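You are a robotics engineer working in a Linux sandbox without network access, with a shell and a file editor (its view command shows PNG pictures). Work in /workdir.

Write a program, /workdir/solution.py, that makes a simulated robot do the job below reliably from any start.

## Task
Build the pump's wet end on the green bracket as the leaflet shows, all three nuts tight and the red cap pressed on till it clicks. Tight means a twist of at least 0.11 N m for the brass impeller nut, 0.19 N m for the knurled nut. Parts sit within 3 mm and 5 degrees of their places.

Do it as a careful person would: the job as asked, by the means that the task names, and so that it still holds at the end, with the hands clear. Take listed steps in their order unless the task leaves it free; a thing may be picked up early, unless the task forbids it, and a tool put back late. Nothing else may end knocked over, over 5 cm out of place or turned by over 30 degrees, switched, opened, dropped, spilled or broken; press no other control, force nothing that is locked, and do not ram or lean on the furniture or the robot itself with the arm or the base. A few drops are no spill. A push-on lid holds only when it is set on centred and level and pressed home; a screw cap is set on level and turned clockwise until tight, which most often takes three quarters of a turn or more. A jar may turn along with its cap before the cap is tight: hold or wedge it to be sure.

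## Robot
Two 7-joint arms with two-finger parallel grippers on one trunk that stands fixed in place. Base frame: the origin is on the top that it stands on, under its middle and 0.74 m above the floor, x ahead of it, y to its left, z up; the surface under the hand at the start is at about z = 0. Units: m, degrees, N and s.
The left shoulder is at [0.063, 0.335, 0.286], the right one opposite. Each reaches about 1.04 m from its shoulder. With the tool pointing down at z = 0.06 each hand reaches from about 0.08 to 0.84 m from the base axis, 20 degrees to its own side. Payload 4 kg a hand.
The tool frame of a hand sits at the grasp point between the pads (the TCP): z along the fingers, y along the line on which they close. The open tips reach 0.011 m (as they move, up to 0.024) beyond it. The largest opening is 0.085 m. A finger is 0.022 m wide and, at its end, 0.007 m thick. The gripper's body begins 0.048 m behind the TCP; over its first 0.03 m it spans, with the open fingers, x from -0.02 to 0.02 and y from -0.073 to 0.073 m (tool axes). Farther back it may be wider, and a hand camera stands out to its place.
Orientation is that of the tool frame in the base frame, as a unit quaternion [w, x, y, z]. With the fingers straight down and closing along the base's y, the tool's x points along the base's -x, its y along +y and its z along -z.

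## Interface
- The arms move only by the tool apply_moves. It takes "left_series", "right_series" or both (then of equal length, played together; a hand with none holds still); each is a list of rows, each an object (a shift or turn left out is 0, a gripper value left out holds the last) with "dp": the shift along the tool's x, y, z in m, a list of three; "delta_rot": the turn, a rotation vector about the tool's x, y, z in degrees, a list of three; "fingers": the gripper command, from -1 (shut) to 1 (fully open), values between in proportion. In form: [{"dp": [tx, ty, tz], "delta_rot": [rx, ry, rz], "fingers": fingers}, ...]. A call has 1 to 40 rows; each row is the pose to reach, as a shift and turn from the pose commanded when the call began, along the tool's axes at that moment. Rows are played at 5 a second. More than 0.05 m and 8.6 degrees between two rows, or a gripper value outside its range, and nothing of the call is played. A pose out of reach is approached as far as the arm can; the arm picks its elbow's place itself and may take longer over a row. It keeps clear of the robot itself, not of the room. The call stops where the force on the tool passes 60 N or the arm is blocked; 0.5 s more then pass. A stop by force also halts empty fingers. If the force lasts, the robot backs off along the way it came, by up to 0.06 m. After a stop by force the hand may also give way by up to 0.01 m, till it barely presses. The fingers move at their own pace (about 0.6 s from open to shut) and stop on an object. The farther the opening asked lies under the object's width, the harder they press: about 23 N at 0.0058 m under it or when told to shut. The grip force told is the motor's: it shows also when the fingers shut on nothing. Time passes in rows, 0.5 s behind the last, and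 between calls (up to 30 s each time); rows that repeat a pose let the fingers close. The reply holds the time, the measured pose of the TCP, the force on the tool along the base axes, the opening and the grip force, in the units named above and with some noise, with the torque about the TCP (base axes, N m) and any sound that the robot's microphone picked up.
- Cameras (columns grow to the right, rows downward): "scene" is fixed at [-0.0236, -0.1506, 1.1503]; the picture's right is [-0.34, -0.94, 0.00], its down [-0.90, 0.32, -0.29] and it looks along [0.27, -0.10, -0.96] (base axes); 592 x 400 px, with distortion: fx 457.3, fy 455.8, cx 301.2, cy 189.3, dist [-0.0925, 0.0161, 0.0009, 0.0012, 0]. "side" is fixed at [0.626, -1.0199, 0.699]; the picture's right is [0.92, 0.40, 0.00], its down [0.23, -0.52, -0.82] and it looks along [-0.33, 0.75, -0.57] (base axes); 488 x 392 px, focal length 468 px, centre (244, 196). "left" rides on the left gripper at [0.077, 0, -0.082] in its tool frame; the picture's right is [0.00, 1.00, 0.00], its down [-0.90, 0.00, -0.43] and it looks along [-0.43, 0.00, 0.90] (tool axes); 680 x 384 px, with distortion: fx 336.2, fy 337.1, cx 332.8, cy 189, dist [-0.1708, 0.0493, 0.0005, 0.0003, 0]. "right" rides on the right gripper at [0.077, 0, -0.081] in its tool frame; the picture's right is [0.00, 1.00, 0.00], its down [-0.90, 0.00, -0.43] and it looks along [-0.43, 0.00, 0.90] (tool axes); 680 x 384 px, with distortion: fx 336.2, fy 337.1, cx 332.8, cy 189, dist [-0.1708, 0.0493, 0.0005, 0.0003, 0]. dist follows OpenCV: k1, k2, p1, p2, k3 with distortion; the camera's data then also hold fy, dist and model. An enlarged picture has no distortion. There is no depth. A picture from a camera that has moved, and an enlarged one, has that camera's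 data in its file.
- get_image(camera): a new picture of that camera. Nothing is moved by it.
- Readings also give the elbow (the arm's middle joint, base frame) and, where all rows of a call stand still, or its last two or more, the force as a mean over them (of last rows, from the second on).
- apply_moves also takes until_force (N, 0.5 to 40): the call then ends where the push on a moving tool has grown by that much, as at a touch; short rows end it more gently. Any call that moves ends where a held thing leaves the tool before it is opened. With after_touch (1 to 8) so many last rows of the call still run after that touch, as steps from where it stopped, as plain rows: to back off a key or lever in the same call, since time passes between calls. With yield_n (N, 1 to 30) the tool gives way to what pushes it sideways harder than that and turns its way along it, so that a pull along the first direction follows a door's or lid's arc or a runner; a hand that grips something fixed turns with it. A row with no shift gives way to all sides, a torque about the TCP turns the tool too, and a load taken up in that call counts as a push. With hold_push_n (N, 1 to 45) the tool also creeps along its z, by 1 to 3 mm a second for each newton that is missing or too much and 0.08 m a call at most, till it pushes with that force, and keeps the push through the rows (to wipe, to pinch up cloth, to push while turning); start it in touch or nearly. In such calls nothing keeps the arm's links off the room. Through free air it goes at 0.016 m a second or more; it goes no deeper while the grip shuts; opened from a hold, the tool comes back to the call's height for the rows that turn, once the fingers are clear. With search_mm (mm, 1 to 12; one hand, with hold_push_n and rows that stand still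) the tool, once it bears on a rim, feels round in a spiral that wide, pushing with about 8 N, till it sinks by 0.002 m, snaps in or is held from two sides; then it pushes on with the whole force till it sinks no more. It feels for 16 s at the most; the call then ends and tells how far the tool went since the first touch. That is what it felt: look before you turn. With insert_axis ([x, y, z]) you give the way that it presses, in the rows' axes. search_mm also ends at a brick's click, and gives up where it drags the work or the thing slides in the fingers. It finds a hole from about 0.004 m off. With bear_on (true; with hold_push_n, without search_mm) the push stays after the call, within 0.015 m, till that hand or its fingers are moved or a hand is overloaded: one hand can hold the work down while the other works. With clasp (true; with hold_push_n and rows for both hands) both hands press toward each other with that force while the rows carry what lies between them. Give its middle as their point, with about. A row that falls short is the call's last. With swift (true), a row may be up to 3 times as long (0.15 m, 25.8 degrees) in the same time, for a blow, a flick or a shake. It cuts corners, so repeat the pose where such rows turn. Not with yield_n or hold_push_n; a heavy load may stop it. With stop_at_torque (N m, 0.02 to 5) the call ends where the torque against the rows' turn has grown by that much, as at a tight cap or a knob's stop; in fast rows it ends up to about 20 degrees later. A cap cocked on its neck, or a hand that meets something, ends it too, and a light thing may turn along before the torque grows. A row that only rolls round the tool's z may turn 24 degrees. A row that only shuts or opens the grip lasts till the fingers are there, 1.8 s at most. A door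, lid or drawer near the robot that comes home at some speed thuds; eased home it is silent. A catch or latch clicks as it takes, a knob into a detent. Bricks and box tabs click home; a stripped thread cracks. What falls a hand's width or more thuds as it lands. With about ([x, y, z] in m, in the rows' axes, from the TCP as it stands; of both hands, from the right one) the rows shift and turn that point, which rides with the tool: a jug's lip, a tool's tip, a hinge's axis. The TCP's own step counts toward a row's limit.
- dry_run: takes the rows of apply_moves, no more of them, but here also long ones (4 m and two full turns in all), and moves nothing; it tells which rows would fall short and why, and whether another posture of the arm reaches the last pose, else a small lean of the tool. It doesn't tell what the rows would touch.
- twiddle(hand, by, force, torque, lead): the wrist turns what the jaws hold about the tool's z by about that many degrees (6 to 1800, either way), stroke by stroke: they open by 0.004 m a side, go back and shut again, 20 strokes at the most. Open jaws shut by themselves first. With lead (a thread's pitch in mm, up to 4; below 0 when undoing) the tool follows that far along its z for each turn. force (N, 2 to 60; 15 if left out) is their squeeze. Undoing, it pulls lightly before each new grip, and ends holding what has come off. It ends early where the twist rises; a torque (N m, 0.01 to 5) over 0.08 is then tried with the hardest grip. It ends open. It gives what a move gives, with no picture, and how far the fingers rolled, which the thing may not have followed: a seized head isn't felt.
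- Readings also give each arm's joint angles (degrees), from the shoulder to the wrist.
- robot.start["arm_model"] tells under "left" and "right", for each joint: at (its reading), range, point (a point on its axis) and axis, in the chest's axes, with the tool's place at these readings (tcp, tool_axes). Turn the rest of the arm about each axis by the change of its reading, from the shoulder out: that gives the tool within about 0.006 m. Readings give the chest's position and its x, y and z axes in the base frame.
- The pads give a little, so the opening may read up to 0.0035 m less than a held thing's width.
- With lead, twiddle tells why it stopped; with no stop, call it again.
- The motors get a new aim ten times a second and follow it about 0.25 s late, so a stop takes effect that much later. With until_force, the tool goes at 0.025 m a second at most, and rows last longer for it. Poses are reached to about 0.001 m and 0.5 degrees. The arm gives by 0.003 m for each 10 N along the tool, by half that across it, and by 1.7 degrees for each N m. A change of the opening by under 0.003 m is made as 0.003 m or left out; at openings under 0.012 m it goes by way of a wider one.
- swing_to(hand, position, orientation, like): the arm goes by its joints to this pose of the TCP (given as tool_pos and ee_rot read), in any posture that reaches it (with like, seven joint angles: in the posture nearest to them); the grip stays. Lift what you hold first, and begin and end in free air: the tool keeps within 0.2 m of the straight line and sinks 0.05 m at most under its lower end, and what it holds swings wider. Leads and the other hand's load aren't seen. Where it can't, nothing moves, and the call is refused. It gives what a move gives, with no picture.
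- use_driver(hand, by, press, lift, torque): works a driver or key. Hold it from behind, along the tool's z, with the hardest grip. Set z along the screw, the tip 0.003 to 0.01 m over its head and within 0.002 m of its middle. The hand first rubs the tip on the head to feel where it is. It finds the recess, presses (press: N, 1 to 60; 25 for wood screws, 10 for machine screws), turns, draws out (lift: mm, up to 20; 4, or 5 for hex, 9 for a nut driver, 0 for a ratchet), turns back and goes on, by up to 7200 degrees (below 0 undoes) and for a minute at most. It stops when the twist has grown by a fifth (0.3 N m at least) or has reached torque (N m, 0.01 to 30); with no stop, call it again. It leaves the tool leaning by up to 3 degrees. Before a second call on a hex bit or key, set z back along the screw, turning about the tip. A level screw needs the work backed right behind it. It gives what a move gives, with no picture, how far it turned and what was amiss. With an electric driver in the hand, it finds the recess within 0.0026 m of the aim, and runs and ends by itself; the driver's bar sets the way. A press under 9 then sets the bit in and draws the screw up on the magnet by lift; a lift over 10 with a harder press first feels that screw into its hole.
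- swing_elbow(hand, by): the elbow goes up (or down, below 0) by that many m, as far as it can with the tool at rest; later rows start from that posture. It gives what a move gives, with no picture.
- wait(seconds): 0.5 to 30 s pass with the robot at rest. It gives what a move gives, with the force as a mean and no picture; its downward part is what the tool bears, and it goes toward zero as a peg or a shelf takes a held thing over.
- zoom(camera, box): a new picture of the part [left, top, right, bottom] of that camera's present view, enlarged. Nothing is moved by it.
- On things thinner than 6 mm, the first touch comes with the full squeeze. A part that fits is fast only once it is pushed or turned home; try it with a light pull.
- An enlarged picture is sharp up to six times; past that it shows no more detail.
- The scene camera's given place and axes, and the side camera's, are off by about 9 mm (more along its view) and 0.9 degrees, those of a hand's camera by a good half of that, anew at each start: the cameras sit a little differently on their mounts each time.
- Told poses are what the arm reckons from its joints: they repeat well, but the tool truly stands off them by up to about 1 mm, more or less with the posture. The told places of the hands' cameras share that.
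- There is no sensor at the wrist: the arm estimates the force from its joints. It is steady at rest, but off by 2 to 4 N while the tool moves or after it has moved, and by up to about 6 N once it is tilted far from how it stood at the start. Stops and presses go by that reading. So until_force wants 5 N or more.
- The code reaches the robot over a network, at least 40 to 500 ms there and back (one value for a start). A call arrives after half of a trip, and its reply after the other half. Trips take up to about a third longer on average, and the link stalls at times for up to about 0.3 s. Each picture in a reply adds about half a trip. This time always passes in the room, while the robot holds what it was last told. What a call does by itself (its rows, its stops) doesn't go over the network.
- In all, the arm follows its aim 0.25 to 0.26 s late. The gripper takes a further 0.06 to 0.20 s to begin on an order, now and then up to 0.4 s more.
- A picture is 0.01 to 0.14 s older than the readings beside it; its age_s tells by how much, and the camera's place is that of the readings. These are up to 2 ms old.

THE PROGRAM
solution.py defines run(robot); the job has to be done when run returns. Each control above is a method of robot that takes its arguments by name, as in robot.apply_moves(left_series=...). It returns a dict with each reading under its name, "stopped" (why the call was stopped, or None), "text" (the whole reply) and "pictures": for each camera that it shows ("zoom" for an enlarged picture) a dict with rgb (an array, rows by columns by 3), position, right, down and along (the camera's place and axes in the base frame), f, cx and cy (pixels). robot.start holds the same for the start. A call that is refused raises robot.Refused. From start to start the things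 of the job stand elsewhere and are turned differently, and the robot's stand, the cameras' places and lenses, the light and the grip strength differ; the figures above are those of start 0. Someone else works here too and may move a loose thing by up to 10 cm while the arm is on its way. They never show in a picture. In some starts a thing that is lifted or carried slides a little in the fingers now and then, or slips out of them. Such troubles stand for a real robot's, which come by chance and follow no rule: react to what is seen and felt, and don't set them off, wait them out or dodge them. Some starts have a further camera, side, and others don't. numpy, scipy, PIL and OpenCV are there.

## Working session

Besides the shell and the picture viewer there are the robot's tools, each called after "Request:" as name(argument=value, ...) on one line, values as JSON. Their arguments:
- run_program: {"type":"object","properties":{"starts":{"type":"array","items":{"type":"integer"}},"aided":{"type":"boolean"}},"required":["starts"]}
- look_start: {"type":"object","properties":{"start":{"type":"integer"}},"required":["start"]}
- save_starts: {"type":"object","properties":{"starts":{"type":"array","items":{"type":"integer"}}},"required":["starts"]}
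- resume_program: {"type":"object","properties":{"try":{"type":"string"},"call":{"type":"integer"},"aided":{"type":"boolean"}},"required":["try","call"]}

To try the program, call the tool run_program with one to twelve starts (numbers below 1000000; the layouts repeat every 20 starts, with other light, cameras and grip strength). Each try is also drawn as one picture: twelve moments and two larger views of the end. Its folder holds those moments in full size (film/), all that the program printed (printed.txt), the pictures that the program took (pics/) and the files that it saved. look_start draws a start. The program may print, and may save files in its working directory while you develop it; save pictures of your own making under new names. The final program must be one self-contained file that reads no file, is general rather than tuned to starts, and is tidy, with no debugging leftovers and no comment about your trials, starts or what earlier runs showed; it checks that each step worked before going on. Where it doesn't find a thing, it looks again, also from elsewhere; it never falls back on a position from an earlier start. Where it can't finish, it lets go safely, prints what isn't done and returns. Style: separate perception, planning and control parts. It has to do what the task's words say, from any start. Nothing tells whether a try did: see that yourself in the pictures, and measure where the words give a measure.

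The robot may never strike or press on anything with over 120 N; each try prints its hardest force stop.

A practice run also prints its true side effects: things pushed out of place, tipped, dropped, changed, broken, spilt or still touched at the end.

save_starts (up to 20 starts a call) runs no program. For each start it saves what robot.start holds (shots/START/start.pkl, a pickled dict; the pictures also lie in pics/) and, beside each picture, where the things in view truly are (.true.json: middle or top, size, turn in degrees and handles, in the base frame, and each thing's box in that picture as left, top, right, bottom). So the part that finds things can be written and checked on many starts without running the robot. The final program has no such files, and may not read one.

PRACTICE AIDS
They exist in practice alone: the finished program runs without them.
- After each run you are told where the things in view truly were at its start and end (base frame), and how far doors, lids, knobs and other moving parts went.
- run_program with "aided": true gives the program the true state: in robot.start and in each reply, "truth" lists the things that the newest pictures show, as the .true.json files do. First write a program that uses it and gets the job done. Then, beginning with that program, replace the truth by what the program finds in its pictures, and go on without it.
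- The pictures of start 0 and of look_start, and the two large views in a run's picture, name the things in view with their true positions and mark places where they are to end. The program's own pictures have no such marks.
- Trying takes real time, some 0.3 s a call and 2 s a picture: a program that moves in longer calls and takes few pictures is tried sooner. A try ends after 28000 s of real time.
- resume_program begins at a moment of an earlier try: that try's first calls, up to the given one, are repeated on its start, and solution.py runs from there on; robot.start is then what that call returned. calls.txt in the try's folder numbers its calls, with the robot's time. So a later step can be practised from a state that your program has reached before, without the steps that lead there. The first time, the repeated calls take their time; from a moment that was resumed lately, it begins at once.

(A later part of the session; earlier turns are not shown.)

```bash
cd /workdir && sed -n 1050,1600p solution.py
```

```text
PARKING_HEIGHT = 0.5
ARM_SPACING = 0.19     # the least distance between the middle lines of the two arms
THINNEST = 10 * MM     # the least radius given to an obstacle, so that it cannot pass between the points of a hand


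class Arm:
    """An arm's joints, and its reach as reckoned with the elbow straight up."""

    def __init__(self, start, side):
        model = start["arm_model"][side]
        chest = Pose(start["chest position"], nearest_rotation(np.transpose(start["chest axes"])))
        joints = chest.out(model["point"])
        self.joints = list(zip(joints, model["axis"] @ chest.R.T, model["at"]))
        self.tool = chest @ Pose(model["tcp"], nearest_rotation(np.transpose(model["tool_axes"])))
        self.shoulder = np.r_[joints[0, :2], joints[1, 2]]
        self.upper, self.fore = length(joints[3] - joints[1]), length(joints[5] - joints[3])
        self.wrist_to_tcp = length(self.tool.p - joints[5])
        self.sense, self.limits = np.sign(model["axis"][0][2]), np.array(model["range"])
        self.wall_gap = None                   # tells how far points are from the wall
        self.neighbour = np.full((1, 3), 9.0)  # points along the other arm
        self.parking = None

    def links(self, angles):
        """For these joint angles: the tool's pose, a point on each joint's axis, and those axes."""
        frame, points, axes = Pose(), [], []
        for (point, axis, zero), angle in zip(self.joints, angles):
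            points.append(frame.out(point))
            axes.append(frame.R @ axis)
            R = turn(axis * (angle - zero))
            frame = frame @ Pose(point - R @ point, R)
        return frame @ self.tool, np.array(points), np.array(axes)

    def elbow_path(self, angles, poses):
        """Where the elbow wanders as the robot takes the tool through these poses, turning its joints least."""
        for pose in poses:
            free = np.ones(7, bool)
            for _ in range(3):
                tool, points, axes = self.links(angles)
                jacobian = np.vstack([np.cross(axes, tool.p - points).T, axes.T]) * free
                miss = np.r_[pose.p - tool.p, np.radians(rotvec_of(pose.R @ tool.R.T))]
                step = jacobian.T @ np.linalg.solve(jacobian @ jacobian.T + 1e-4 * np.eye(6), miss)
                wanted = angles + np.degrees(step)
                angles = np.clip(wanted, *self.limits.T)
                free &= angles == wanted
            yield points[3]

    def posture(self, tool):
        """The seven joint angles for a pose of the tool, or None if it is too far away."""
        down = tool.R[:, 2]
        span = tool.p - down * self.wrist_to_tcp - self.shoulder
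        a, b, d = self.upper, self.fore, length(span)
        if not abs(a - b) < d < a + b:
            return None
        azimuth = heading(span)
        elbow = 180 - np.degrees(np.arccos((a * a + b * b - d * d) / (2 * a * b)))
        shoulder = np.degrees(np.arccos(span[2] / d) - np.arccos((a * a + d * d - b * b) / (2 * a * d)))
        hinge = direction(azimuth + 90)
        forearm = turn(hinge * (shoulder + elbow)) @ UP
        twist = np.degrees(np.arctan2(down @ hinge, down @ np.cross(hinge, forearm)))
        wrist_hinge = turn(forearm * twist) @ hinge
        roll = np.degrees(np.arctan2(wrist_hinge @ tool.R[:, 0], -wrist_hinge @ tool.R[:, 1]))
        bend = np.degrees(np.arccos(np.clip(forearm @ down, -1, 1)))
        return np.array([self.sense * azimuth, shoulder, 0, elbow, -self.sense * twist, bend, self.sense * roll])

    def elbow(self, angles):
        return self.shoulder + self.upper * turn(direction(self.sense * angles[0] + 90) * angles[1])[:, 2]

    def skeleton(self, elbow, tool):
        """Points along the arm and in its camera."""
        joints = np.array([self.shoulder, elbow, *tool.out([[0, 0, -self.wrist_to_tcp], [0, 0, 0], [0.07, 0, -0.14]])])
        share = np.array([0, 0.25, 0.5, 0.75])[:, None, None]
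        return np.vstack([(joints[:3] + share * (joints[1:4] - joints[:3])).reshape(-1, 3), joints[3:]])

    def slack(self, tool, elbow_room=0.15):
        """By about how many degrees the arm stays inside a comfortable range, off the wall and off the other arm."""
        angles = self.posture(tool)
        if angles is None:
            return -90.0
        low, high = self.limits[:, 0] + [5, 5, 0, 20, 85, 125, 15], self.limits[:, 1] - [5, 5, 0, 3, 85, 5, 15]
        elbow = self.elbow(angles)
        to_neighbour = cdist(self.skeleton(elbow, tool), self.neighbour).min()
        room = min(3 * (self.wall_gap(elbow) - elbow_room), to_neighbour - ARM_SPACING)
        return float(min(np.minimum(angles - low, high - angles).min(), np.degrees(room / self.upper)))

    def polar(self, tool):
        """A pose as radius and azimuth from the shoulder, height, yaw from that azimuth (0 to 360), and lean."""
        span = tool.p - self.shoulder
        lean = np.degrees(np.arcsin(-tool.R[:, 2] @ direction(tool.yaw)))
        return np.array([length(span[:2]), heading(span), tool.p[2], (tool.yaw - heading(span)) % 360, lean])

    def from_polar(self, radius, azimuth, height, yaw, lean):
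        return Pose.tool(self.shoulder * [1, 1, 0] + direction(azimuth) * radius + UP * height, azimuth + yaw, lean)


@lru_cache(maxsize=None)
def hand_points(opening_mm):
    """Points that fill the fingers, the gripper's body, the camera and the wrist, in the tool frame."""
    boxes = [*finger_boxes(opening_mm * MM), *HAND_BOXES]
    spacings = [6 * MM] * 2 + [14 * MM] * (len(boxes) - 4) + [25 * MM] * 2
    return np.vstack([box_points(*box, spacing) for box, spacing in zip(boxes, spacings)])


class Room:
    """What stands on the bench."""

    def __init__(self, arms):
        self.bracket, self.leaflet = None, None
        self.cartons = dict.fromkeys((1, -1), CARTON_CORNER[0])  # how far to each side of the leaflet there are none
        self.loose = []
        self.fitted = {}    # for each step that is done, its part
        self.upset = set()  # the kinds of which a part may have fallen over
        self.misses = []    # the grasps that came to nothing
        self.robot = [*ROBOT_STAND, *((*arm.shoulder[:2], 0.06, 0.36) for arm in arms)]
        for arm in arms:
            arm.wall_gap = self.wall_gap

    @property
    def built(self):
        return list(self.fitted.values())

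    def wall_gap(self, points):
        if self.leaflet is None:
            return np.ones(np.shape(points)[:-1])
        return LEAFLET_SIZE[1] / 2 - self.leaflet.into(points)[..., 1]

    def known(self, kind=None):
        """The loose parts, of one kind or of any, about which there is no doubt."""
        return [thing for thing in self.loose if thing.is_sure and kind in (None, thing.kind.part)]

    def misses_at(self, thing):
        return [miss for miss in self.misses if length(miss.thing.pose.p - thing.pose.p) < 0.015]

    def unbuilt(self, kind):
        return sum(step.kind is kind for step in STEPS) - sum(thing.kind is kind for thing in self.built)

    def possible(self):
        """The kinds that can still be on the bench, in all the ways that they may lie there."""
        return [kind for kind in PARTS + TIPPED
                if self.unbuilt(kind.part) and (kind in PARTS or kind.part in self.upset)]

    def resting_pose(self, pose, eye):
        """Where a part rests that an eye sees in this pose on the bench: there, or up on the bracket's plate."""
        raised = pose.shifted((eye - pose.p) * PLATE_TOP / eye[2])
        return raised if box_gaps(self.bracket.into([raised.p]), *PLATE)[0] < 3 * MM else pose

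    def pillars(self, without=None):
        """The obstacles that count as upright cylinders, as rows of x, y, radius and top."""
        rows = list(self.robot)
        for thing in [Thing(BRACKET, self.bracket)] + self.built + self.loose:
            if thing is not without:
                rows += [(*thing.pose.out([x, y, 0])[:2], max(radius, THINNEST), thing.pose.p[2] + top)
                         for x, y, radius, top in thing.kind.pillars]
        return np.array(rows)

    def gaps(self, points, pillars, plate_counts=True):
        """For each point, the distance to the furniture, to the bracket's plate and to these pillars."""
        x, y, radius, top = np.transpose(pillars)
        beside = np.hypot(points[:, :1] - x, points[:, 1:2] - y) - radius
        to_pillars = np.maximum(beside, points[:, 2:] - top).min(1, initial=0.15)
        to_plate = box_gaps(self.bracket.into(points), *PLATE) if plate_counts else to_pillars
        x, y, z = self.leaflet.into(points).T
        _, back, height = LEAFLET_RISE
        over_face = (z * back - (y - LEAFLET_FOOT[1]) * height) / length(LEAFLET_RISE)
        past_its_end = np.abs(x) - LEAFLET_SIZE[0] / 2
        to_leaflet = np.max([past_its_end, LEAFLET_FOOT[1] - y, over_face, z - height], axis=0) - 5 * MM
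        along_wall = np.minimum(self.cartons[1] - x, self.cartons[-1] + x)
        to_cartons = np.max([along_wall, CARTON_CORNER[1] - y, z - CARTON_CORNER[2]], axis=0)
        to_stand = box_gaps(points, *STAND_PLATE)
        return np.min([to_pillars, to_stand, to_plate, to_leaflet, to_cartons, self.wall_gap(points)], axis=0)

    def clearance(self, points, without=None):
        """The least distance from these points to anything on the bench, but for one thing and what it rests on."""
        pillars = self.pillars(without)
        near = np.linalg.norm(pillars[:, :2] - points.mean(0)[:2], axis=1) - pillars[:, 2] < 0.35
        return float(self.gaps(points, pillars[near], not without or without.footing.p[2] < PLATE_TOP / 2).min())

    def free_cells(self, margin=0.0):
        """Places all over the bench, up to a margin from its edges, where a part can stand."""
        cells = self.leaflet.out(box_points((margin - 0.64, margin - 0.7, 0), (0.64 - margin, 0.06, 0), 0.04)[::2])
        return cells[self.gaps(cells + UP * 0.005, self.robot) > 0.005]

    def in_sight(self, eye, cells):
        """Which cells neither the furniture nor the robot's own stand hides from an eye."""
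        rays = cells[:, None] + (eye - cells)[:, None] * np.linspace(0.04, 0.7, 10)[:, None]
        return (self.gaps(rays.reshape(-1, 3), self.robot).reshape(len(cells), -1) > 0).all(1)


def between(start, goal, share):
    return Pose(start.p + (goal.p - start.p) * share, start.R @ turn(rotvec_of(start.R.T @ goal.R) * share))


def straight(start, goal, step=0.04, angle=7.0):
    """Poses along the straight way from start to goal, no farther apart than a step and an angle."""
    count = int(max(length(goal.p - start.p) / step, length(rotvec_of(start.R.T @ goal.R)) / angle)) + 1
    return [between(start, goal, i / count) for i in range(1, count + 1)]


def sweep(arm, corners):
    """Poses through corners given in the arm's polar terms."""
    poses = []
    for a, b in zip(corners, corners[1:]):
        dr, azimuth, dz, yaw, lean = b - a
        way = length([dr, np.radians(azimuth) * max(a[0], b[0]), dz])
        count = int(max(way / 0.04, np.hypot(azimuth + yaw, lean) / 7, abs(azimuth) / 7, abs(yaw) / 9)) + 1
        poses += [arm.from_polar(*(a + (b - a) * i / count)) for i in range(1, count + 1) if not np.allclose(a, b)]
    return poses or [arm.from_polar(*corners[-1])]


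def low_ways(first, last):
    """Ways, in polar terms, that keep to the height of their start as long as they can and rise only near their end."""
    for share, turned, extra in product((0.8, 0.65, 0.5, 0.35, 0.2, 0), (last, first), (0, 0.025)):
        foot = np.r_[(first + (last - first) * share)[:2], first[2], turned[3:]]
        yield [first, foot, *(np.r_[end[:2], last[2] + extra, end[3:]] for end in (foot, last)), last]


def high_ways(first, last):
    """Ways, in polar terms, that go up, across and down again, the lowest first."""
    ways = []
    for height in (0.12, 0.17, 0.22, 0.28, 0.36, 0.46):
        for inner, outer in ((0.3, 0.62), (0.42, 0.5), (0.27, 0.3), (0.55, 0.6)):
            over = [np.r_[np.clip(end[0], inner, outer), end[1], max(height, end[2]), end[3:]] for end in (first, last)]
            middle = (over[0] + over[1]) / 2
            ways += [over, [over[0], np.r_[middle[:3], over[0][3:]], np.r_[middle[:3], over[1][3:]], over[1]]]
    raised = [end + [0, 0, 0.06, 0, 0] for end in (first, last)]
    return [[first, *raised[:min(count, 1)], *way, *raised[1:count], last] for count in (0, 1, 2) for way in ways]


def winding_ways(first, last, is_clear):
    """A way, in polar terms, found by growing two random trees toward each other; or none."""
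    random, stride, trees = np.random.default_rng(0), np.array([0.03, 4, 0.03, 9, 7]), ([[first]], [[last]])
    low = np.minimum(first, last).clip(None, [0.3, 180, 0.15, 180, 0]) - [0.15, 15, 0.03, 70, 25]
    high = np.maximum(first, last).clip([0.5, -180, 0.42, 180, 0]) + [0.12, 15, 0.08, 70, 25]

    def grow(tree, target):
        branch = min(tree, key=lambda branch: length((branch[-1] - target) / stride))
        steps = np.linspace(branch[-1], target, int(length((target - branch[-1]) / stride)) + 2)[1:]
        for corner in takewhile(is_clear, steps):
            branch = branch + [corner]
            tree.append(branch)
        return branch

    for i in range(400):
        branch = grow(trees[i % 2], random.uniform(low, high))
        other = grow(trees[1 - i % 2], branch[-1])
        if np.allclose(branch[-1], other[-1]):
            yield (branch + other[::-1])[::-1 if i % 2 else 1]
            return


def plan_route(arm, room, start, goal, body, loaded):
    """A way from start to goal on which the body (points in the tool frame) keeps clear, or None. Loads go low."""
    ends = [(end.p, room.clearance(end.out(body)) - 2 * MM) for end in (start, goal)]
    least_slack = min(0, arm.slack(start), arm.slack(goal)) - 1

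    def is_clear(pose):
        least_gap = min(0.025, *(gap + 0.12 * max(0, length(pose.p - end) - 0.03) for end, gap in ends))
        return arm.slack(pose) >= least_slack and room.clearance(pose.out(body)) >= least_gap

    first, last = arm.polar(start), arm.polar(goal)
    low = low_ways(first, last) if loaded and first[2] + 0.03 < last[2] < 0.25 else []
    winding = winding_ways(first, last, lambda corner: is_clear(arm.from_polar(*corner)))
    ways = chain(low, [[first, last]], high_ways(first, last), winding)
    routes = (sweep(arm, corners)[:-1] + [goal] for corners in ways)
    return next((poses for poses in routes if all(map(is_clear, poses[::4])) and all(map(is_clear, poses))), None)


def eye_pose(mount, point, yaw, lean, distance):
    """The tool's pose from which its camera sees a point at that distance, a little over the picture's middle."""
    camera = Pose.tool([0, 0, 0], yaw, lean) @ mount
    return Pose.tool(point - camera.out([0, -0.1 * distance, distance]), yaw, lean)


def plan_eyes(arm, room, mount, point, yaw, lean, distance):
    """Clear poses in reach that see the point about as asked (yaw counts from the arm's azimuth), best first."""
    azimuth = heading(point - arm.shoulder)
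    changes = sorted(product((0, -20, 20, -45, 45, -90, 90), (0, -10, 10, -20, 20, -35, 35), (0, -0.04, 0.05)),
                     key=lambda change: abs(change[0]) / 2 + abs(change[1]) + abs(change[2]) * 300)
    for by_yaw, by_lean, by_distance in changes:
        pose = eye_pose(mount, point, azimuth + yaw + by_yaw, lean + by_lean, distance + by_distance)
        if arm.slack(pose) > 3 and room.clearance(pose.out(hand_points(85))) > 0.03:
            yield pose


def plan_home(arm, room, yaw=180.0):
    """A pose high over the free bench, where the arm has room to change its posture."""
    toward = heading(room.bracket.p - arm.shoulder)
    poses = [arm.from_polar(radius, toward + by, HOME_HEIGHT, np.clip(yaw, 30, 330), 0)
             for by, radius in product((0, -10, 10, -20, 20, -35, 35), (0.38, 0.42, 0.32))]
    return max(poses, key=lambda pose: min(room.clearance(pose.out(hand_points(85))), 0.1) + min(arm.slack(pose), 0))


def has_room_to_swing(arm, room, start, goal, elbow_room=0.15):
    return all(arm.slack(pose, elbow_room) > 0 and room.clearance(pose.out(hand_points(85))) > 0.06
               for pose in sweep(arm, [arm.polar(start), arm.polar(goal)]))


def plan_detours(arm, room, start, goal):
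    """Poses round a goal high over the bench, to which the arm has room to swing."""
    poses = [arm.from_polar(*(arm.polar(goal) + [farther, aside, 0, 0, 0]))
             for farther, aside in product((0, 0.1), (25, -25, 50, -50, 10, -10))]
    return (pose for pose in poses if has_room_to_swing(arm, room, start, pose))


def plan_parking(arm, room, other_arm):
    """The place to wait, far from the work and the other arm, to which the arm can swing straight from its home.

    The arm is folded, unless its shoulder is so near the wall that it has to stretch out along it.
    """
    home, elbow_room = plan_home(arm, room), min(0.15, room.wall_gap(arm.shoulder) + 0.015)
    places = []
    for radius, height in ((0.3, PARKING_HEIGHT), (0.5, HOME_HEIGHT)):
        places += sorted((arm.from_polar(radius, azimuth, height, 180, 0) for azimuth in range(-120, 121, 5)),
                         key=lambda pose: -sum(length((pose.p - p)[:2]) for p in (room.bracket.p, other_arm.shoulder)))
    return next((place for place in places if has_room_to_swing(arm, room, home, place, elbow_room)), home)


def plan_lookout(hands, room, cells, worth, height):
    """The hand and the pose from which the most worth of the bench's cells is in sight; the first hand is preferred."""
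    choices = []
    radii, azimuths, yaws, leans = (0.32, 0.42, 0.52, 0.6), range(-105, 106, 15), (145, 180, 215), (0, 18)
    for hand, radius, azimuth, yaw, lean in product(hands, radii, azimuths, yaws, leans):
        pose = hand.arm.from_polar(radius, azimuth, height, yaw, lean)
        if hand.arm.slack(pose) > 3:
            camera = pose @ hand.mount
            pixels = hand.lens.pixels(camera.into(cells))
            seen = hand.lens.holds(pixels, 25) & (pixels[:, 1] < 0.66 * hand.lens.size[1])
            seen &= np.linalg.norm(cells[:, :2] - camera.p[:2], axis=1) < 0.85 * camera.p[2]
            choices.append((worth * seen * (1 if hand is hands[0] else 0.6), hand, pose))
    best, best_worth = (None, None), 0.0
    for gain, hand, pose in sorted(choices, key=lambda choice: -choice[0].sum()):
        if gain.sum() > best_worth and room.clearance(pose.out(hand_points(85))) > 0.05:
            total = gain[gain > 0][room.in_sight((pose @ hand.mount).p, cells[gain > 0])].sum()
            if total > best_worth:
                best, best_worth = (hand, pose), total
    return best


@dataclass(frozen=True, eq=False)
class Grasp:
    thing: Thing
    side: str
    yaw: float
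    lean: float
    cost: float = 0.0
    suits: bool = True  # whether the part can be fitted as it is held
    skew: float = 0.0   # how far the fingers are turned from its flats, or from its axis if it lies or is propped

    @property
    def is_rough(self):
        """Whether it takes a part that lies on its side aslant or by its ends, which will do to move it elsewhere."""
        return self.thing.kind.lies and self.skew != 0

    @property
    def width(self):
        """How much room the part takes between the fingers."""
        kind = self.thing.kind
        if self.is_rough:
            return 2 * np.abs(kind.attitude.out(kind.part.hull) @ direction(self.skew + 90)).max()
        return kind.grip_width

    @property
    def opening(self):
        return self.width + 12 * MM

    @property
    def pose(self):
        """The pads' lowest corner ends at the part's grip level, and the part's middle lies between them."""
        kind, tool = self.thing.kind, Pose.tool([0, 0, 0], self.yaw, self.lean)
        if self.thing.is_propped:
            tips = self.thing.pose.out(UP * max(kind.grip_level, 4 * MM))
            return tool.shifted(tips - tool.out(UP * tip_reach(self.width)))
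        low_side = -1 if self.lean > 0 else 1
        if not self.lean:
            inward = FINGER_WIDTH / 2
        else:
            inward = 20 * MM if abs(self.lean) == kind.lean else 9 * MM * np.tan(np.radians(45 - abs(self.lean)))
        corner = self.thing.pose.p - direction(self.yaw) * low_side * inward + UP * kind.grip_level
        return tool.shifted(corner - tool.out([low_side * FINGER_WIDTH / 2, 0, tip_reach(self.width)]))

    @property
    def hover(self):
        return self.pose.shifted(UP * HOVER)

    @property
    def part_in_hand(self):
        """The pose of the part in the tool frame."""
        return self.pose.inverse() @ self.thing.pose @ self.thing.kind.attitude

    @property
    def toil(self):
        """What is left to do after it, before the part can be fitted."""
        if self.suits:
            return 0
        righting, _ = plan_righting(self.part_in_hand)[0]
        return 60 + abs(self.lean) / 2 + abs(self.skew) + 2 * righting + TOIL_OF_ONE_TURN * self.is_rough

    def has_caught(self, width):
        """Whether fingers that have shut to this width hold the part."""
        return width > 7 * MM if self.is_rough else abs(width - self.width) <= 4 * MM

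    def likeness(self, other):
        """What it adds to this grasp's cost that the other one has failed."""
        if other.side != self.side or length(other.thing.pose.p - self.thing.pose.p) > 0.015:
            return 0
        return 3 + 7 * (other.lean == self.lean) + 15 * (abs(wrap(other.yaw - self.yaw)) < 40)

    def adjusted(self, thing):
        """The same grasp on the part as it has now been seen."""
        squared = (thing.kind.flats or thing.kind.lies) and not thing.is_propped
        return replace(self, thing=thing, yaw=self.yaw + squared * wrap(thing.pose.yaw + self.skew - self.yaw, 60))


def suits_fitting(arm, room, kind, lean):
    """Whether an arm can fit a part that it holds with this lean."""
    if kind is not kind.part or abs(lean) != kind.lean:
        return False
    if not lean:
        return True
    seated = Thing(kind, room.bracket @ next(step.seat for step in STEPS if step.kind is kind))
    poses = [Grasp(seated, "", room.bracket.yaw + yaw, lean).pose for yaw in (90, 270)]
    return any(min(arm.slack(pose), arm.slack(pose.shifted(UP * 0.12))) > 6 for pose in poses)


def plan_righting(part):
    """For a part with this pose in the tool frame: the leans at which to set it down, best first, each with a price.

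    It is stood upright, or nearly so, if the hand can lean that far; else on its side, or at worst on its head.
    Held by its ends, it can only be laid down as it was.
    """
    if abs(part.R[1, 2]) > 0.7:
        return [(70, 0.0)]
    upright, choices = np.degrees(np.arctan2(part.R[0, 2], -part.R[2, 2])), []
    for (tilt, price), most in product(((0, 0), (90, 70), (-90, 70), (180, 140)), LEANS_OVER):
        wanted = wrap(upright + tilt)
        lean = float(np.clip(wanted, LEAN_UNDER, most))
        choices.append((price + 2 * abs(wanted - lean), lean))
    return sorted(set(choices))[:3]


def grasp_angles(thing):
    """The yaws and leans at which a part may be taken, each with its skew. A propped one is taken along its axis."""
    kind = thing.kind
    if thing.is_propped:
        angles = [(heading(thing.pose.R[:, 2] * sign) + by, thing.pose.tilt * sign + more, 1 + abs(by) + 2 * abs(more))
                  for sign, by, more in product((1, -1), (0, -20, 20), (0, -8, 8))]
        angles += [(yaw, 0, 60) for yaw in range(0, 360, 20)]
        return [(yaw, lean, skew) for yaw, lean, skew in angles if LEAN_UNDER <= lean <= max(LEANS_OVER)]
    is_small = kind.part.radius <= IMPELLER.radius
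    step, period = (18 if is_small else 180, 180) if kind.lies else (20, 60) if kind.flats else (15, 15)
    leans = (0, 12, -12, 20, -20, 30, -30, 40) if kind is kind.part else (0, -12, -20, -28, LEAN_UNDER, 20, *LEANS_OVER)
    return [(thing.pose.yaw + by, lean, wrap(by, period)) for lean, by in product(leans, range(0, 360, step))]


def plan_grasps(arms, room, thing, most_toil=np.inf):
    """The ways to take a part. They cost the toil that is left before it can be fitted, and any lack of room."""
    misses = room.misses_at(thing)
    for (side, arm), (yaw, lean, skew) in product(arms.items(), grasp_angles(thing)):
        grasp = Grasp(thing, side, yaw, lean, suits=not skew and suits_fitting(arm, room, thing.kind, lean), skew=skew)
        toil = grasp.toil
        slack = min(arm.slack(grasp.pose), arm.slack(grasp.hover)) if toil <= most_toil else -np.inf
        if slack < LEAST_SLACK:
            continue
        points = grasp.pose.out(hand_points(round(grasp.opening / MM)))
        gap = min(room.clearance(points + UP * HOVER * share, thing) for share in (0, 0.5, 1))
        if gap > 0:
            doubt = sum(10 + grasp.likeness(miss) for miss in misses)
            strain = 2 * max(0, 8 - slack) + 20 * max(0, -slack) + 0.06 * abs(arm.polar(grasp.pose)[3] - 180)
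            yield replace(grasp, cost=toil + doubt + strain + 500 * MM / (gap + 4 * MM))


@lru_cache(maxsize=None)
def least_toil(kind):
    """The toil that is left after the best grasp of a part that rests in this way."""
    thing = Thing(kind, Pose())
    return min(Grasp(thing, "", yaw, lean, suits=kind is kind.part, skew=skew).toil
               for yaw, lean, skew in grasp_angles(thing))


def plan_set_downs(arms, side, room, held, body, lean, spare):
    """Poses of the tool at this lean that set the held part down, best first.

    Where it then rests, it can be taken again at no more than the spare cost over the least.
    """
    arm, height = arms[side], -Pose.tool([0, 0, 0], 0, lean).out(body)[:, 2].min()
    cells = room.free_cells(0.1)
    free = room.gaps(cells + UP * 3 * MM, room.pillars()) - held.kind.radius
    costs = 1 / np.clip(free, 0.01, 0.08) + 25 * np.linalg.norm(cells - room.bracket.p, axis=1)
    for i in np.argsort(costs):
        span = (cells[i] - arm.shoulder)[:2]
        if free[i] <= 0.025 or not 0.3 < length(span) < 0.66:
            continue
        for yaw in sorted(range(45, 316, 15), key=lambda yaw: abs(yaw - 180)):
            tool = Pose.tool([0, 0, 0], heading(span) + yaw, lean)
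            pose = tool.shifted(cells[i] - tool.out(held.pose.p)).at_height(height)
            if min(arm.slack(pose), arm.slack(pose.shifted(UP * HOVER))) > 5 and room.clearance(pose.out(body)) > 0.018:
                thing = at_rest(held.kind, pose @ held.pose)
                least = least_toil(thing.kind)
                if any(grasp.cost < least + spare for grasp in plan_grasps(arms, room, thing, least + spare / 4)):
                    yield pose
                elif thing.kind.lies:
                    continue
                break


def at_rest(kind, pose):
    """What becomes of a part that is let go in this pose, just over the bench."""
    ways_to_rest = [kind] + [other for other in TIPPED if other.part is kind]
    rest = min(ways_to_rest, key=lambda other: abs(other.attitude.tilt - pose.tilt))
    yaw = pose.yaw if rest is kind else heading(pose.R[:, 2])
    return Thing(rest, Pose.upright(pose.out(UP * rest.waist) * [1, 1, 0], yaw))


def tool_over(held, seat, yaw):
    """The tool's pose, at about that yaw, that holds a part upright on a seat and turned to fit it."""
    tool = Pose.tool([0, 0, 0], yaw)
    part = tool @ held.pose
    if part.tilt > 1.5 and held.kind not in NUTS:
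        hinge = np.cross(part.R[:, 2], UP)
        tool = Pose(R=turn(hinge / length(hinge) * part.tilt)) @ tool
    if held.kind in (IMPELLER, COVER):
        tool = Pose(R=turn(UP * wrap(seat.yaw - (tool @ held.pose).yaw, held.kind.period))) @ tool
    return tool.shifted(seat.p - (tool @ held.pose).p)


def plan_fitting_yaw(arm, held, seat, bracket):
    """The tool's yaw for fitting a part, clear of the studs and with the wrist near its middle.

    An upright hand closes across the line of the studs; one that leans has to lean square to that line.
    """
    middle = 260 if held.kind in NUTS else 180

    def cost(yaw):
        pose = tool_over(held, seat.at_height(0.15), yaw)
        across = 0 if held.kind in (COVER, CAP, *NUTS) else abs(wrap(pose.yaw - bracket.yaw, 180))
        slack = min(arm.slack(pose), arm.slack(tool_over(held, seat, yaw)))
        return max(across, 10) + 0.25 * abs(arm.polar(pose)[3] - middle) + 20 * max(0, 8 - slack)
    return min(bracket.yaw + (np.array([90, 270]) if held.kind.lean else np.arange(0, 360, 10)), key=cost)


# ======================================================================================
# Control: the hands
# ======================================================================================

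ELBOW_FROM_WALL = 0.115  # the least distance of an elbow's middle


class Trouble(Exception):
    """A step did not work out."""


class Link:
```

```bash
cd /workdir && sed -n 1600,2130p solution.py
```

```text
class Link:
    """The line to the robot, with its latest readings and the sounds that it has heard."""

    def __init__(self, robot):
        self.robot, self.readings, self.sounds = robot, robot.start, ""

    def call(self, name, **arguments):
        try:
            reply = getattr(self.robot, name)(**arguments)
        except self.robot.Refused as refusal:
            raise Trouble(f"the robot refused {name}: {refusal}") from refusal
        if "left_tool_pos" in reply:
            self.readings = reply
        self.sounds += str(reply.get("heard") or "")
        return reply

    def has_heard(self, *sounds):
        return any(sound in self.sounds for sound in sounds)


class Hand:
    """One arm with its gripper and its camera."""

    def __init__(self, link, side):
        self.link, self.side, self.arm = link, side, Arm(link.readings, side)
        picture = link.readings["pictures"][side]
        self.lens = Lens(picture)
        self.told_mount = self.pose.inverse() @ told_camera(picture)
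        self.mount_error = Pose()
        self.bracket = None        # where this hand finds the bracket
        self.aim = self.pose       # the pose last commanded
        self.opening = WIDEST      # the opening last commanded
        self.held = None           # a Thing, its pose in the tool frame
        self.grip = 0.0            # the opening at which it was taken

    def reading(self, name):
        return self.link.readings[f"{self.side}_{name}"]

    @property
    def pose(self):
        w, x, y, z = self.reading("ee_rot")
        return Pose(self.reading("tool_pos"), Rotation.from_quat([x, y, z, w]).as_matrix())

    @property
    def width(self):
        return self.reading("grip_width")

    @property
    def angles(self):
        return np.array(self.reading("joint angles"))

    @property
    def twist(self):
        """How far the elbow has wandered round from its place on top."""
        return abs(self.angles[2])

    @property
    def winding(self):
        """How far the tool is rolled from the middle of the wrist's range."""
        roll = self.arm.sense * self.angles[6]
        return roll + wrap(self.arm.polar(self.aim)[3] - 180 - roll)

    @property
    def fell_short(self):
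        """Whether its last move has brought a joint to its end."""
        return any(name.startswith(f"{self.side} hand out of reach") for name in self.link.readings)

    @property
    def skeleton(self):
        return self.arm.skeleton(np.array(self.reading("elbow")), self.pose)

    @property
    def mount(self):
        return self.told_mount @ self.mount_error

    @property
    def body(self):
        """Points of the hand and of what it holds, in the tool frame."""
        if self.held:
            return np.vstack([hand_points(round(self.grip / MM)), self.held.pose.out(self.held.kind.hull)])
        return hand_points(round(max(self.opening, self.width) / MM))

    @property
    def load(self):
        """The pose of what it holds."""
        return self.pose @ self.held.pose

    def rows(self, poses):
        steps = [self.aim.inverse() @ pose for pose in poses]
        fingers = float(np.clip(2 * self.opening / WIDEST - 1, -1, 1))
        rows = [{"dp": step.p.tolist(), "delta_rot": rotvec_of(step.R).tolist(), "fingers": fingers} for step in steps]
        return {f"{self.side}_series": rows}

    def safe_rows(self, poses, least_gap):
        """How many of the poses may go into one call: few that take the elbow near the wall, none too near."""
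        gaps = self.arm.wall_gap(np.array(list(self.arm.elbow_path(self.angles, poses))))
        clear, far = (int(np.cumprod(gaps > least).sum()) for least in (least_gap, least_gap + 0.08))
        return min(clear, far + 4)

    def follow(self, poses, rest=0, **options):
        """Moves through the poses and rests for so many rows. Returns why it was stopped, or None."""
        poses, stopped, lifts = list(poses) + [poses[-1]] * rest, None, 0
        least_gap = min(ELBOW_FROM_WALL, self.arm.wall_gap(np.array(self.reading("elbow"))) - 8 * MM)
        while poses and not stopped:
            batch = list(takewhile(lambda pose: length(rotvec_of(self.aim.R.T @ pose.R)) < 165, poses[:40]))
            count = len(batch) if options else self.safe_rows(batch, least_gap)
            if not count:
                lifts += 1
                self.link.call("swing_elbow", hand=self.side, by=0.3)
                stopped = "the elbow would meet the wall" if lifts > 12 else None
                continue
            stopped = self.link.call("apply_moves", **self.rows(poses[:count]), **options)["stopped"]
            self.aim, poses = poses[count - 1], poses[count:]
            if self.fell_short:
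                stopped = stopped or "the arm fell short"
        if stopped or "hold_push_n" in options:
            self.aim = self.pose
        if self.held and (self.width < self.grip / 2 or "left the tool" in str(stopped)):
            name, self.held = self.held.kind.name, None
            raise Trouble(f"the {name} left the fingers")
        return stopped

    def move(self, goal, rest=0):
        """A straight move through free air."""
        stopped = self.follow(straight(self.aim, goal), rest)
        if stopped:
            raise Trouble(stopped)

    def feel(self, goal, force, step=0.01):
        """A slow straight move that ends at a touch, with the aim on its line. Returns the touch's height, or None."""
        start, way = self.aim, goal.p - self.aim.p
        if not self.follow(straight(start, goal, step), rest=1, until_force=force):
            return None
        height = self.pose.p[2]
        self.follow([self.aim])
        self.aim = between(start, goal, (self.pose.p - start.p) @ way / max(way @ way, MM ** 2))
        return height

    def lower(self, goal, force, deep_enough, step=0.01):
        """Feels its way down toward the goal. Returns False if it is stopped twice at one height over deep_enough."""
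        last = np.inf
        for _ in range(4):
            height = self.feel(goal, force, step)
            if height is None or height < deep_enough:
                if height and self.pose.p[2] > height + 0.7 * MM:
                    self.move(self.aim.at_height(height + 0.3 * MM))
                return True
            if abs(height - last) < MM:
                break
            last = height
            self.move(goal.at_height(last + 3 * MM), rest=1)
        return False

    def descend(self, goal, within):
        """Feels its way down to a goal to which the way ought to be free."""
        if not self.lower(goal, 8, goal.p[2] + within):
            raise Trouble("the hand met something")

    def feel_about(self):
        """Bears down on what it touches and feels round in a small spiral for the way in."""
        self.follow([self.aim], rest=2, hold_push_n=9, search_mm=2, insert_axis=(-UP @ self.aim.R).tolist())

    def settle(self, goal, within=0.35 * MM):
        """Goes to a pose and takes out what the arm misses it by, unless it bears on something.

        Short steps stick, so each new try takes a run-up.
        """
        self.move(goal, rest=2)
        for attempt in range(7):
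            miss, askew = self.pose.p - goal.p, length(rotvec_of(goal.R.T @ self.pose.R)) > 0.7
            is_there = length(miss[:2]) < within and abs(miss[2]) < MM and not askew
            if is_there or length(self.reading("force")) > 13:
                return
            self.aim = Pose(goal.p + miss * (1 if length(miss) > MM else 0.5), self.pose.R if askew else goal.R)
            self.follow([goal.shifted(direction(140 * attempt) * 2.5 * MM + UP * MM), goal], rest=2)

    def set_opening(self, opening):
        self.opening = opening
        self.follow([self.aim], rest=1)

    def let_go(self):
        self.held = None
        self.set_opening(min(WIDEST, self.grip + 9 * MM))

    def swing(self, goal):
        """Goes by the joints to a pose, with the elbow up. Returns False if the robot finds no way there."""
        x, y, z, w = Rotation.from_matrix(goal.R).as_quat()
        try:
            stopped = self.link.call("swing_to", hand=self.side, position=goal.p.tolist(), orientation=[w, x, y, z],
                                     like=self.arm.posture(goal).tolist())["stopped"]
        except Trouble:
            return False
        self.aim = self.pose if stopped else goal
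        if stopped:
            raise Trouble(stopped)
        return True

    def can_follow(self, poses):
        """Whether the robot finds these poses in reach and clear of itself."""
        poses = poses[::-1][::len(poses) // 40 + 1][::-1]
        return "fall short" not in self.link.call("dry_run", **self.rows(poses))["text"]

    def roll(self, by):
        now = self.arm.polar(self.aim)
        stopped = self.follow(sweep(self.arm, [now, now + [0, 0, 0, by, 0]]), rest=1)
        if stopped:
            raise Trouble(stopped)

    def unwind(self):
        """Rolls back by a flat or two if the wrist is near the end of its range."""
        if abs(self.winding) > 145 or abs(self.angles[6]) > 150:
            self.roll(-120 * np.sign(self.winding))

    def twiddle(self, by, pitch, torque):
        """Turns the nut between the open fingers. Returns whether the twist rose to the torque.

        The hand first goes back by whole flats, so that its strokes keep to the middle of the wrist's range.
        """
        flats = round((np.sign(by) * min(abs(by), 180) / 2 - self.winding) / 60)
        if flats:
            self.roll(60 * flats)
        reply = self.link.call("twiddle", hand=self.side, by=float(by), force=15, torque=torque, lead=pitch)
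        stopped = reply["stopped"]
        self.aim, self.opening = Pose.tool(self.pose.p, self.pose.yaw), self.width
        if stopped and "twist" not in stopped:
            raise Trouble(stopped)
        if self.width < 0.02:
            raise Trouble("the fingers have found only the bare thread")
        self.unwind()
        return bool(stopped)

    def view_of(self, picture):
        """A picture of this hand's camera, with the fingers marked as hiding what lies behind them."""
        camera = told_camera(picture) @ self.mount_error
        view = View(picture, camera, camera @ self.mount.inverse())
        for low, high in finger_boxes(self.width):
            view.cover(view.tool.out(box_points(np.minimum(low, high) - MM, np.maximum(low, high) + MM)))
        return view

    def look(self, points=None):
        """A view of everything ahead, or an enlarged one of these points."""
        if points is None:
            return self.view_of(self.link.call("get_image", camera=self.side)["pictures"][self.side])
        pixels = self.lens.pixels((self.pose @ self.mount).into(points))
        return self.zoom(zoom_box(pixels, self.lens.size))

    def look_at(self, thing, margin=5 * MM):
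        low, high = np.array([[-1, -1, 0], [1, 1, 0]]) * thing.kind.radius + [[0, 0, 0], [0, 0, thing.kind.height]]
        return self.look(thing.pose.out(box_points(low - margin, high + margin)))

    def zoom(self, box):
        return self.view_of(self.link.call("zoom", camera=self.side, box=box)["pictures"]["zoom"])


# ======================================================================================
# Control: getting about, and looking round the bench
# ======================================================================================

MOST_TWIST = 55
# The yaws and leans from which a hand looks at the bracket.
ROUND_THE_BRACKET = ((180, 15), (115, -10), (245, -10), (180, -25), (140, 10), (220, 10), (90, 0), (270, 0))


class Crew:
    """The two hands. One of them works while the other waits out of the way."""

    def __init__(self, robot):
        self.link = Link(robot)
        self.hands = {side: Hand(self.link, side) for side in SIDES}
        self.arms = {side: hand.arm for side, hand in self.hands.items()}
        self.room = Room(self.arms.values())
        self.active = None

    def other(self, hand):
        return next(other for other in self.hands.values() if other is not hand)

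    def go(self, hand, goal, rest=0):
        route = plan_route(hand.arm, self.room, hand.aim, goal, hand.body, hand.held)
        stopped = hand.follow(route, rest) if route else "there is no clear way"
        if stopped:
            raise Trouble(stopped)

    def try_to_go(self, hand, goal, beyond=()):
        """Goes to the goal, and comes to rest there, if the robot can get there and to the poses beyond it."""
        route = plan_route(hand.arm, self.room, hand.aim, goal, hand.body if hand.held else hand_points(85), hand.held)
        if not route or not hand.can_follow(route + list(beyond)):
            return False
        stopped = hand.follow(route, rest=4)
        if stopped:
            raise Trouble(stopped)
        return True

    def swing(self, hand, goal):
        """Takes a hand to a pose high over everything: by its joints, else by a detour, else in its present posture."""
        if not hand.swing(goal):
            took_detour = any(hand.swing(pose) for pose in plan_detours(hand.arm, self.room, hand.aim, goal))
            if not (took_detour and hand.swing(goal)):
                self.go(hand, goal)

    def go_home(self, hand, most_twist=MOST_TWIST):
        """Takes a hand high over the bench, and there brings its elbow up again if it has wandered."""
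        home = plan_home(hand.arm, self.room, hand.arm.polar(hand.aim)[3])
        try:
            self.go(hand, home)
        except Trouble:
            if not hand.fell_short:
                raise
            hand.follow(straight(hand.aim, hand.aim.at_height(HOME_HEIGHT)))
            if hand.aim.p[2] < HOME_HEIGHT - 0.08 or not hand.swing(home):
                raise
        if hand.twist > most_twist:
            self.swing(hand, home)

    def park(self, hand):
        self.go_home(hand)
        self.swing(hand, hand.arm.parking)
        self.active = None

    def park_both(self):
        """Gives each arm its place to wait and takes it there, the one that is in the other's way first."""
        waiting = sorted(self.hands.values(), key=lambda hand: length(hand.pose.p - self.room.bracket.p))
        for hand in waiting:
            hand.arm.parking = plan_parking(hand.arm, self.room, self.other(hand).arm)
        for _ in range(6):
            hand = waiting.pop(0)
            hand.arm.neighbour = self.other(hand).skeleton
            try:
                self.park(hand)
            except Trouble:
                waiting.append(hand)
            if not waiting:
                for hand in self.hands.values():
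                    hand.arm.neighbour = self.other(hand).skeleton
                return
        raise Trouble("the arms cannot get out of each other's way")

    def engage(self, hand):
        """Makes this the working hand, with its elbow well up."""
        if self.active is not hand:
            if self.active:
                self.park(self.active)
            hand.arm.neighbour = self.other(hand).skeleton
            self.swing(hand, plan_home(hand.arm, self.room))
            self.active = hand
        elif hand.twist > MOST_TWIST and not hand.held:
            self.go_home(hand)

    def travel(self, hand, goal, rest=0):
        self.engage(hand)
        self.go(hand, goal, rest)

    def turn_eye(self, hand, point, yaw, lean, distance):
        """Turns the hand's camera on a point, from about the side that is asked. Returns whether that could be done."""
        self.engage(hand)
        poses = plan_eyes(hand.arm, self.room, hand.mount, point, yaw, lean, distance)
        return any(self.try_to_go(hand, pose) for pose in islice(poses, 8))


class Scout:
    """Finds out where things are, and enters them in the room."""

    def __init__(self, crew):
        self.crew, self.room, self.hands = crew, crew.room, list(crew.hands.values())
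        pictures = crew.link.readings["pictures"]
        self.fixed_cameras = {name: Lens(picture) for name, picture in pictures.items() if name not in SIDES}

    def fixed_view(self, camera, box=None):
        if box:
            picture = self.crew.link.call("zoom", camera=camera, box=box)["pictures"]["zoom"]
        else:
            picture = self.crew.link.call("get_image", camera=camera)["pictures"][camera]
        return View(picture, told_camera(picture))

    def wide_views(self):
        return [self.fixed_view(camera) for camera in self.fixed_cameras] + [hand.look() for hand in self.hands]

    def enlarged_views(self):
        return [self.fixed_view(camera, box)
                for camera, lens in self.fixed_cameras.items() for box in tile_boxes(lens.size)]

    def map_bench(self):
        """Finds the bracket and the leaflet, and takes the arms out of the way."""
        self.room.bracket, views = self.seek_bracket()
        self.place_leaflet(views, self.room.bracket.nudged([0, 300, 0, 0, 0, 0]))
        self.crew.park_both()

    def seek_bracket(self):
        """Returns the bracket's pose and the views taken. Till it is found, the hands only draw back and turn."""
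        for turn_by in (0, 0, 45, -45, 90, -90, None):
            views = self.wide_views()
            bracket = find_bracket(views[-2:]) or find_bracket(self.enlarged_views())
            if bracket:
                return bracket, views
            for hand in self.hands if turn_by is not None else ():
                now = hand.arm.polar(hand.aim)
                drawn_back = np.r_[min(now[0], 0.3), now[1], HOME_HEIGHT, now[3:]]
                turned = np.r_[drawn_back[:3], 180 + turn_by, 0] if now[0] < 0.31 else drawn_back
                hand.follow(sweep(hand.arm, [now, drawn_back, turned]), rest=3)
        raise Trouble("the bracket is nowhere to be seen")

    def place_leaflet(self, views, near):
        leaflet, _ = fit_leaflet(views, near, 0.15, np.arange(-9, 10, 3))
        self.room.leaflet, _ = fit_leaflet(views, leaflet, 0.02, np.arange(-3, 4))

    def bracket_shape(self, bracket):
        return BRACKET.shape.among([(thing.kind.shape, bracket.inverse() @ thing.pose) for thing in self.room.built])

    def calibrate(self, hand):
        """Looks at the bracket from several sides, to learn how the hand's camera sits and where the bracket is."""
        if hand.bracket:
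            return
        near, sightings, span = self.room.bracket, [], 0.04
        hand.opening = WIDEST
        for yaw, lean in ROUND_THE_BRACKET:
            if not self.crew.turn_eye(hand, near.out([0, 0, 0.06]), yaw, lean, 0.29):
                continue
            low, high = (-0.07 - span, -0.05 - span, 0), (0.07 + span, 0.05 + span, SHAFT_TOP)
            view = hand.look(near.out(box_points(low, high)))
            seen = fit_bracket_closely(view, self.bracket_shape(near), near, span)
            if seen.score > 0.45:
                sightings.append((view.camera, view.camera.inverse() @ seen.pose))
                near, span = Pose.upright(seen.pose.p * [1, 1, 0], seen.pose.yaw), 0.02
            answers = [solve_mount(chosen, near) for chosen in combinations(sightings, 4)]
            mount_error, bracket, miss = min(answers, key=lambda answer: answer[2], default=(None, None, np.inf))
            if miss < 0.5 * MM:
                first = not any(other.bracket for other in self.hands)
                hand.mount_error, hand.bracket, self.room.bracket = mount_error, bracket, bracket
                if first:
                    self.check_leaflet(hand)
                return
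        raise Trouble(f"the {hand.side} camera's views of the bracket do not agree")

    def check_leaflet(self, hand):
        """Looks at the leaflet with a camera that is known to be true."""
        leaflet = self.room.leaflet
        yaw = (leaflet.yaw + 90 - heading(leaflet.p - hand.arm.shoulder)) % 360
        if self.crew.turn_eye(hand, leaflet.out([0, -0.07, 0.04]), np.clip(yaw, 110, 250), 0, 0.45):
            self.place_leaflet([hand.look()], leaflet)

    def mask(self, view):
        """Marks what hides the bench in a view. While a fallen part is missing, the plate's top counts as bench."""
        profile = (LEAFLET_FOOT * 1.06, -LEAFLET_FOOT, LEAFLET_FOOT + LEAFLET_RISE * [1, 1, 1.03])
        corners = [point + [sign * 0.51 * LEAFLET_SIZE[0], 0, 0] for sign in (1, -1) for point in profile]
        view.cover(self.room.leaflet.out(np.vstack([np.linspace(a, b, 12) for a, b in product(corners, corners)])))
        for box in PLATE_RIMS if self.misses_any(self.room.upset) else [PLATE]:
            view.cover(self.room.bracket.out(box_points(box[0] * [1, 1, 0] - MM, box[1] + MM)))
        view.cover(box_points(*STAND_PLATE, 0.02))
        for thing in [Thing(BRACKET, self.room.bracket)] + self.room.built:
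            for drum in thing.kind.drums:
                view.cover(thing.pose.out(drum))
        for x, y, radius, top in self.room.robot:
            view.cover(np.vstack([ring_points(radius, z, 8) for z in np.linspace(0, top, 12)]) + [x, y, 0])
        return view

    def missing(self, kind):
        """How many parts of a kind are neither built in nor known to be on the bench."""
        return self.room.unbuilt(kind) - len(self.room.known(kind))

    def misses_any(self, kinds):
        return any(self.missing(kind) > 0 for kind in kinds)

    def identify(self, hand, guesses):
        """Takes an enlarged look at a place; returns the part that stands there, or None."""
        largest = max(guesses, key=lambda guess: guess.kind.radius)
        span = 12 * MM if any(guess.kind in self.room.upset for guess in guesses) else 4 * MM
        return recognise(self.mask(hand.look_at(largest, span + 4 * MM)), guesses, span, self.room.possible())

    def scan(self, hand, views):
        """Enters the parts that these views of the hand's camera show."""
        guesses = []
        for top, kind in product([TopView(self.mask(view)) for view in views], filter(self.room.unbuilt, PARTS)):
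            guesses += top.candidates(kind, 0.28 if kind.faint else 0.45)
            if kind in self.room.upset and self.missing(kind) > 0:
                guesses += top.lumps(kind)
        guesses = [replace(guess, pose=self.room.resting_pose(guess.pose, views[0].camera.p)) for guess in guesses]
        guesses.sort(key=lambda guess: -guess.score)
        for sign, known in self.room.cartons.items():
            self.room.cartons[sign] = free_of_cartons(views, self.room.leaflet, sign, known)
        while guesses:
            place = guesses[0].pose.p
            here = [guess for guess in guesses if length(guess.pose.p - place) < 12 * MM]
            guesses = [guess for guess in guesses if guess not in here]
            on_free_bench = self.room.gaps(place[None] + UP * 0.005, self.room.robot)[0] > -0.02
            is_new = all(length(thing.pose.p - place) > min(thing.kind.radius, 0.022) + 0.008
                         for thing in self.room.known())
            thing = self.identify(hand, here) if on_free_bench and is_new else None
            if thing:
                self.enter(thing)

    def enter(self, thing):
        """Adds a part to the room. If that makes one too many stand upright, the nearest has been moved there."""
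        distance = lambda other: length(other.pose.p - thing.pose.p)
        self.room.loose = [other for other in self.room.loose if other.is_sure or distance(other) > 0.02]
        thing.doubted = len(self.room.misses_at(thing)) >= 2
        others = [other for other in self.room.known(thing.kind) if other.kind is thing.kind]
        if thing.is_sure and len(others) >= self.room.unbuilt(thing.kind) > 0:
            self.room.loose.remove(min(others, key=distance))
        self.room.loose.append(thing)

    def survey(self, kinds, around, height, looks):
        """Looks over the bench, outward from a place, until no part of these kinds is missing."""
        cells = self.room.free_cells()
        worth = np.exp(-np.linalg.norm(cells - around * [1, 1, 0], axis=1) / 0.15)
        for _ in range(looks):
            if not self.misses_any(kinds):
                return
            hands = sorted(self.hands, key=lambda hand: hand is not self.crew.active)
            hand, pose = plan_lookout(hands, self.room, cells, worth, height)
            if hand is None:
                return
            self.calibrate(hand)
            hand.opening = WIDEST
            self.crew.engage(hand)
            eye = (pose @ hand.mount).p
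            near = np.linalg.norm((cells - eye)[:, :2], axis=1) < eye[2]
            worth[near] *= 0.7
            if self.crew.try_to_go(hand, pose):
                views = [hand.zoom(box) for box in tile_boxes(hand.lens.size)]
                self.scan(hand, views)
                patches = cells[:, None] + ring_points(0.025, 0.01, 6)
                shown = np.any([view.shows(view.pixels(patches)).all(1) for view in views], axis=0)
                worth[near & shown & self.room.in_sight(eye, cells)] *= 0.02

    def search_round_bracket(self, kind):
        """Looks for a part on and beside the bracket's plate, where it may be hidden from all sides but one."""
        hand, bracket = self.crew.active, self.room.bracket
        for yaw, lean in ROUND_THE_BRACKET[:4]:
            if self.missing(kind) > 0 and self.crew.turn_eye(hand, bracket.p, yaw, lean, 0.35):
                self.scan(hand, [hand.look(bracket.out(box_points(*PLATE * 1.4)))])
```

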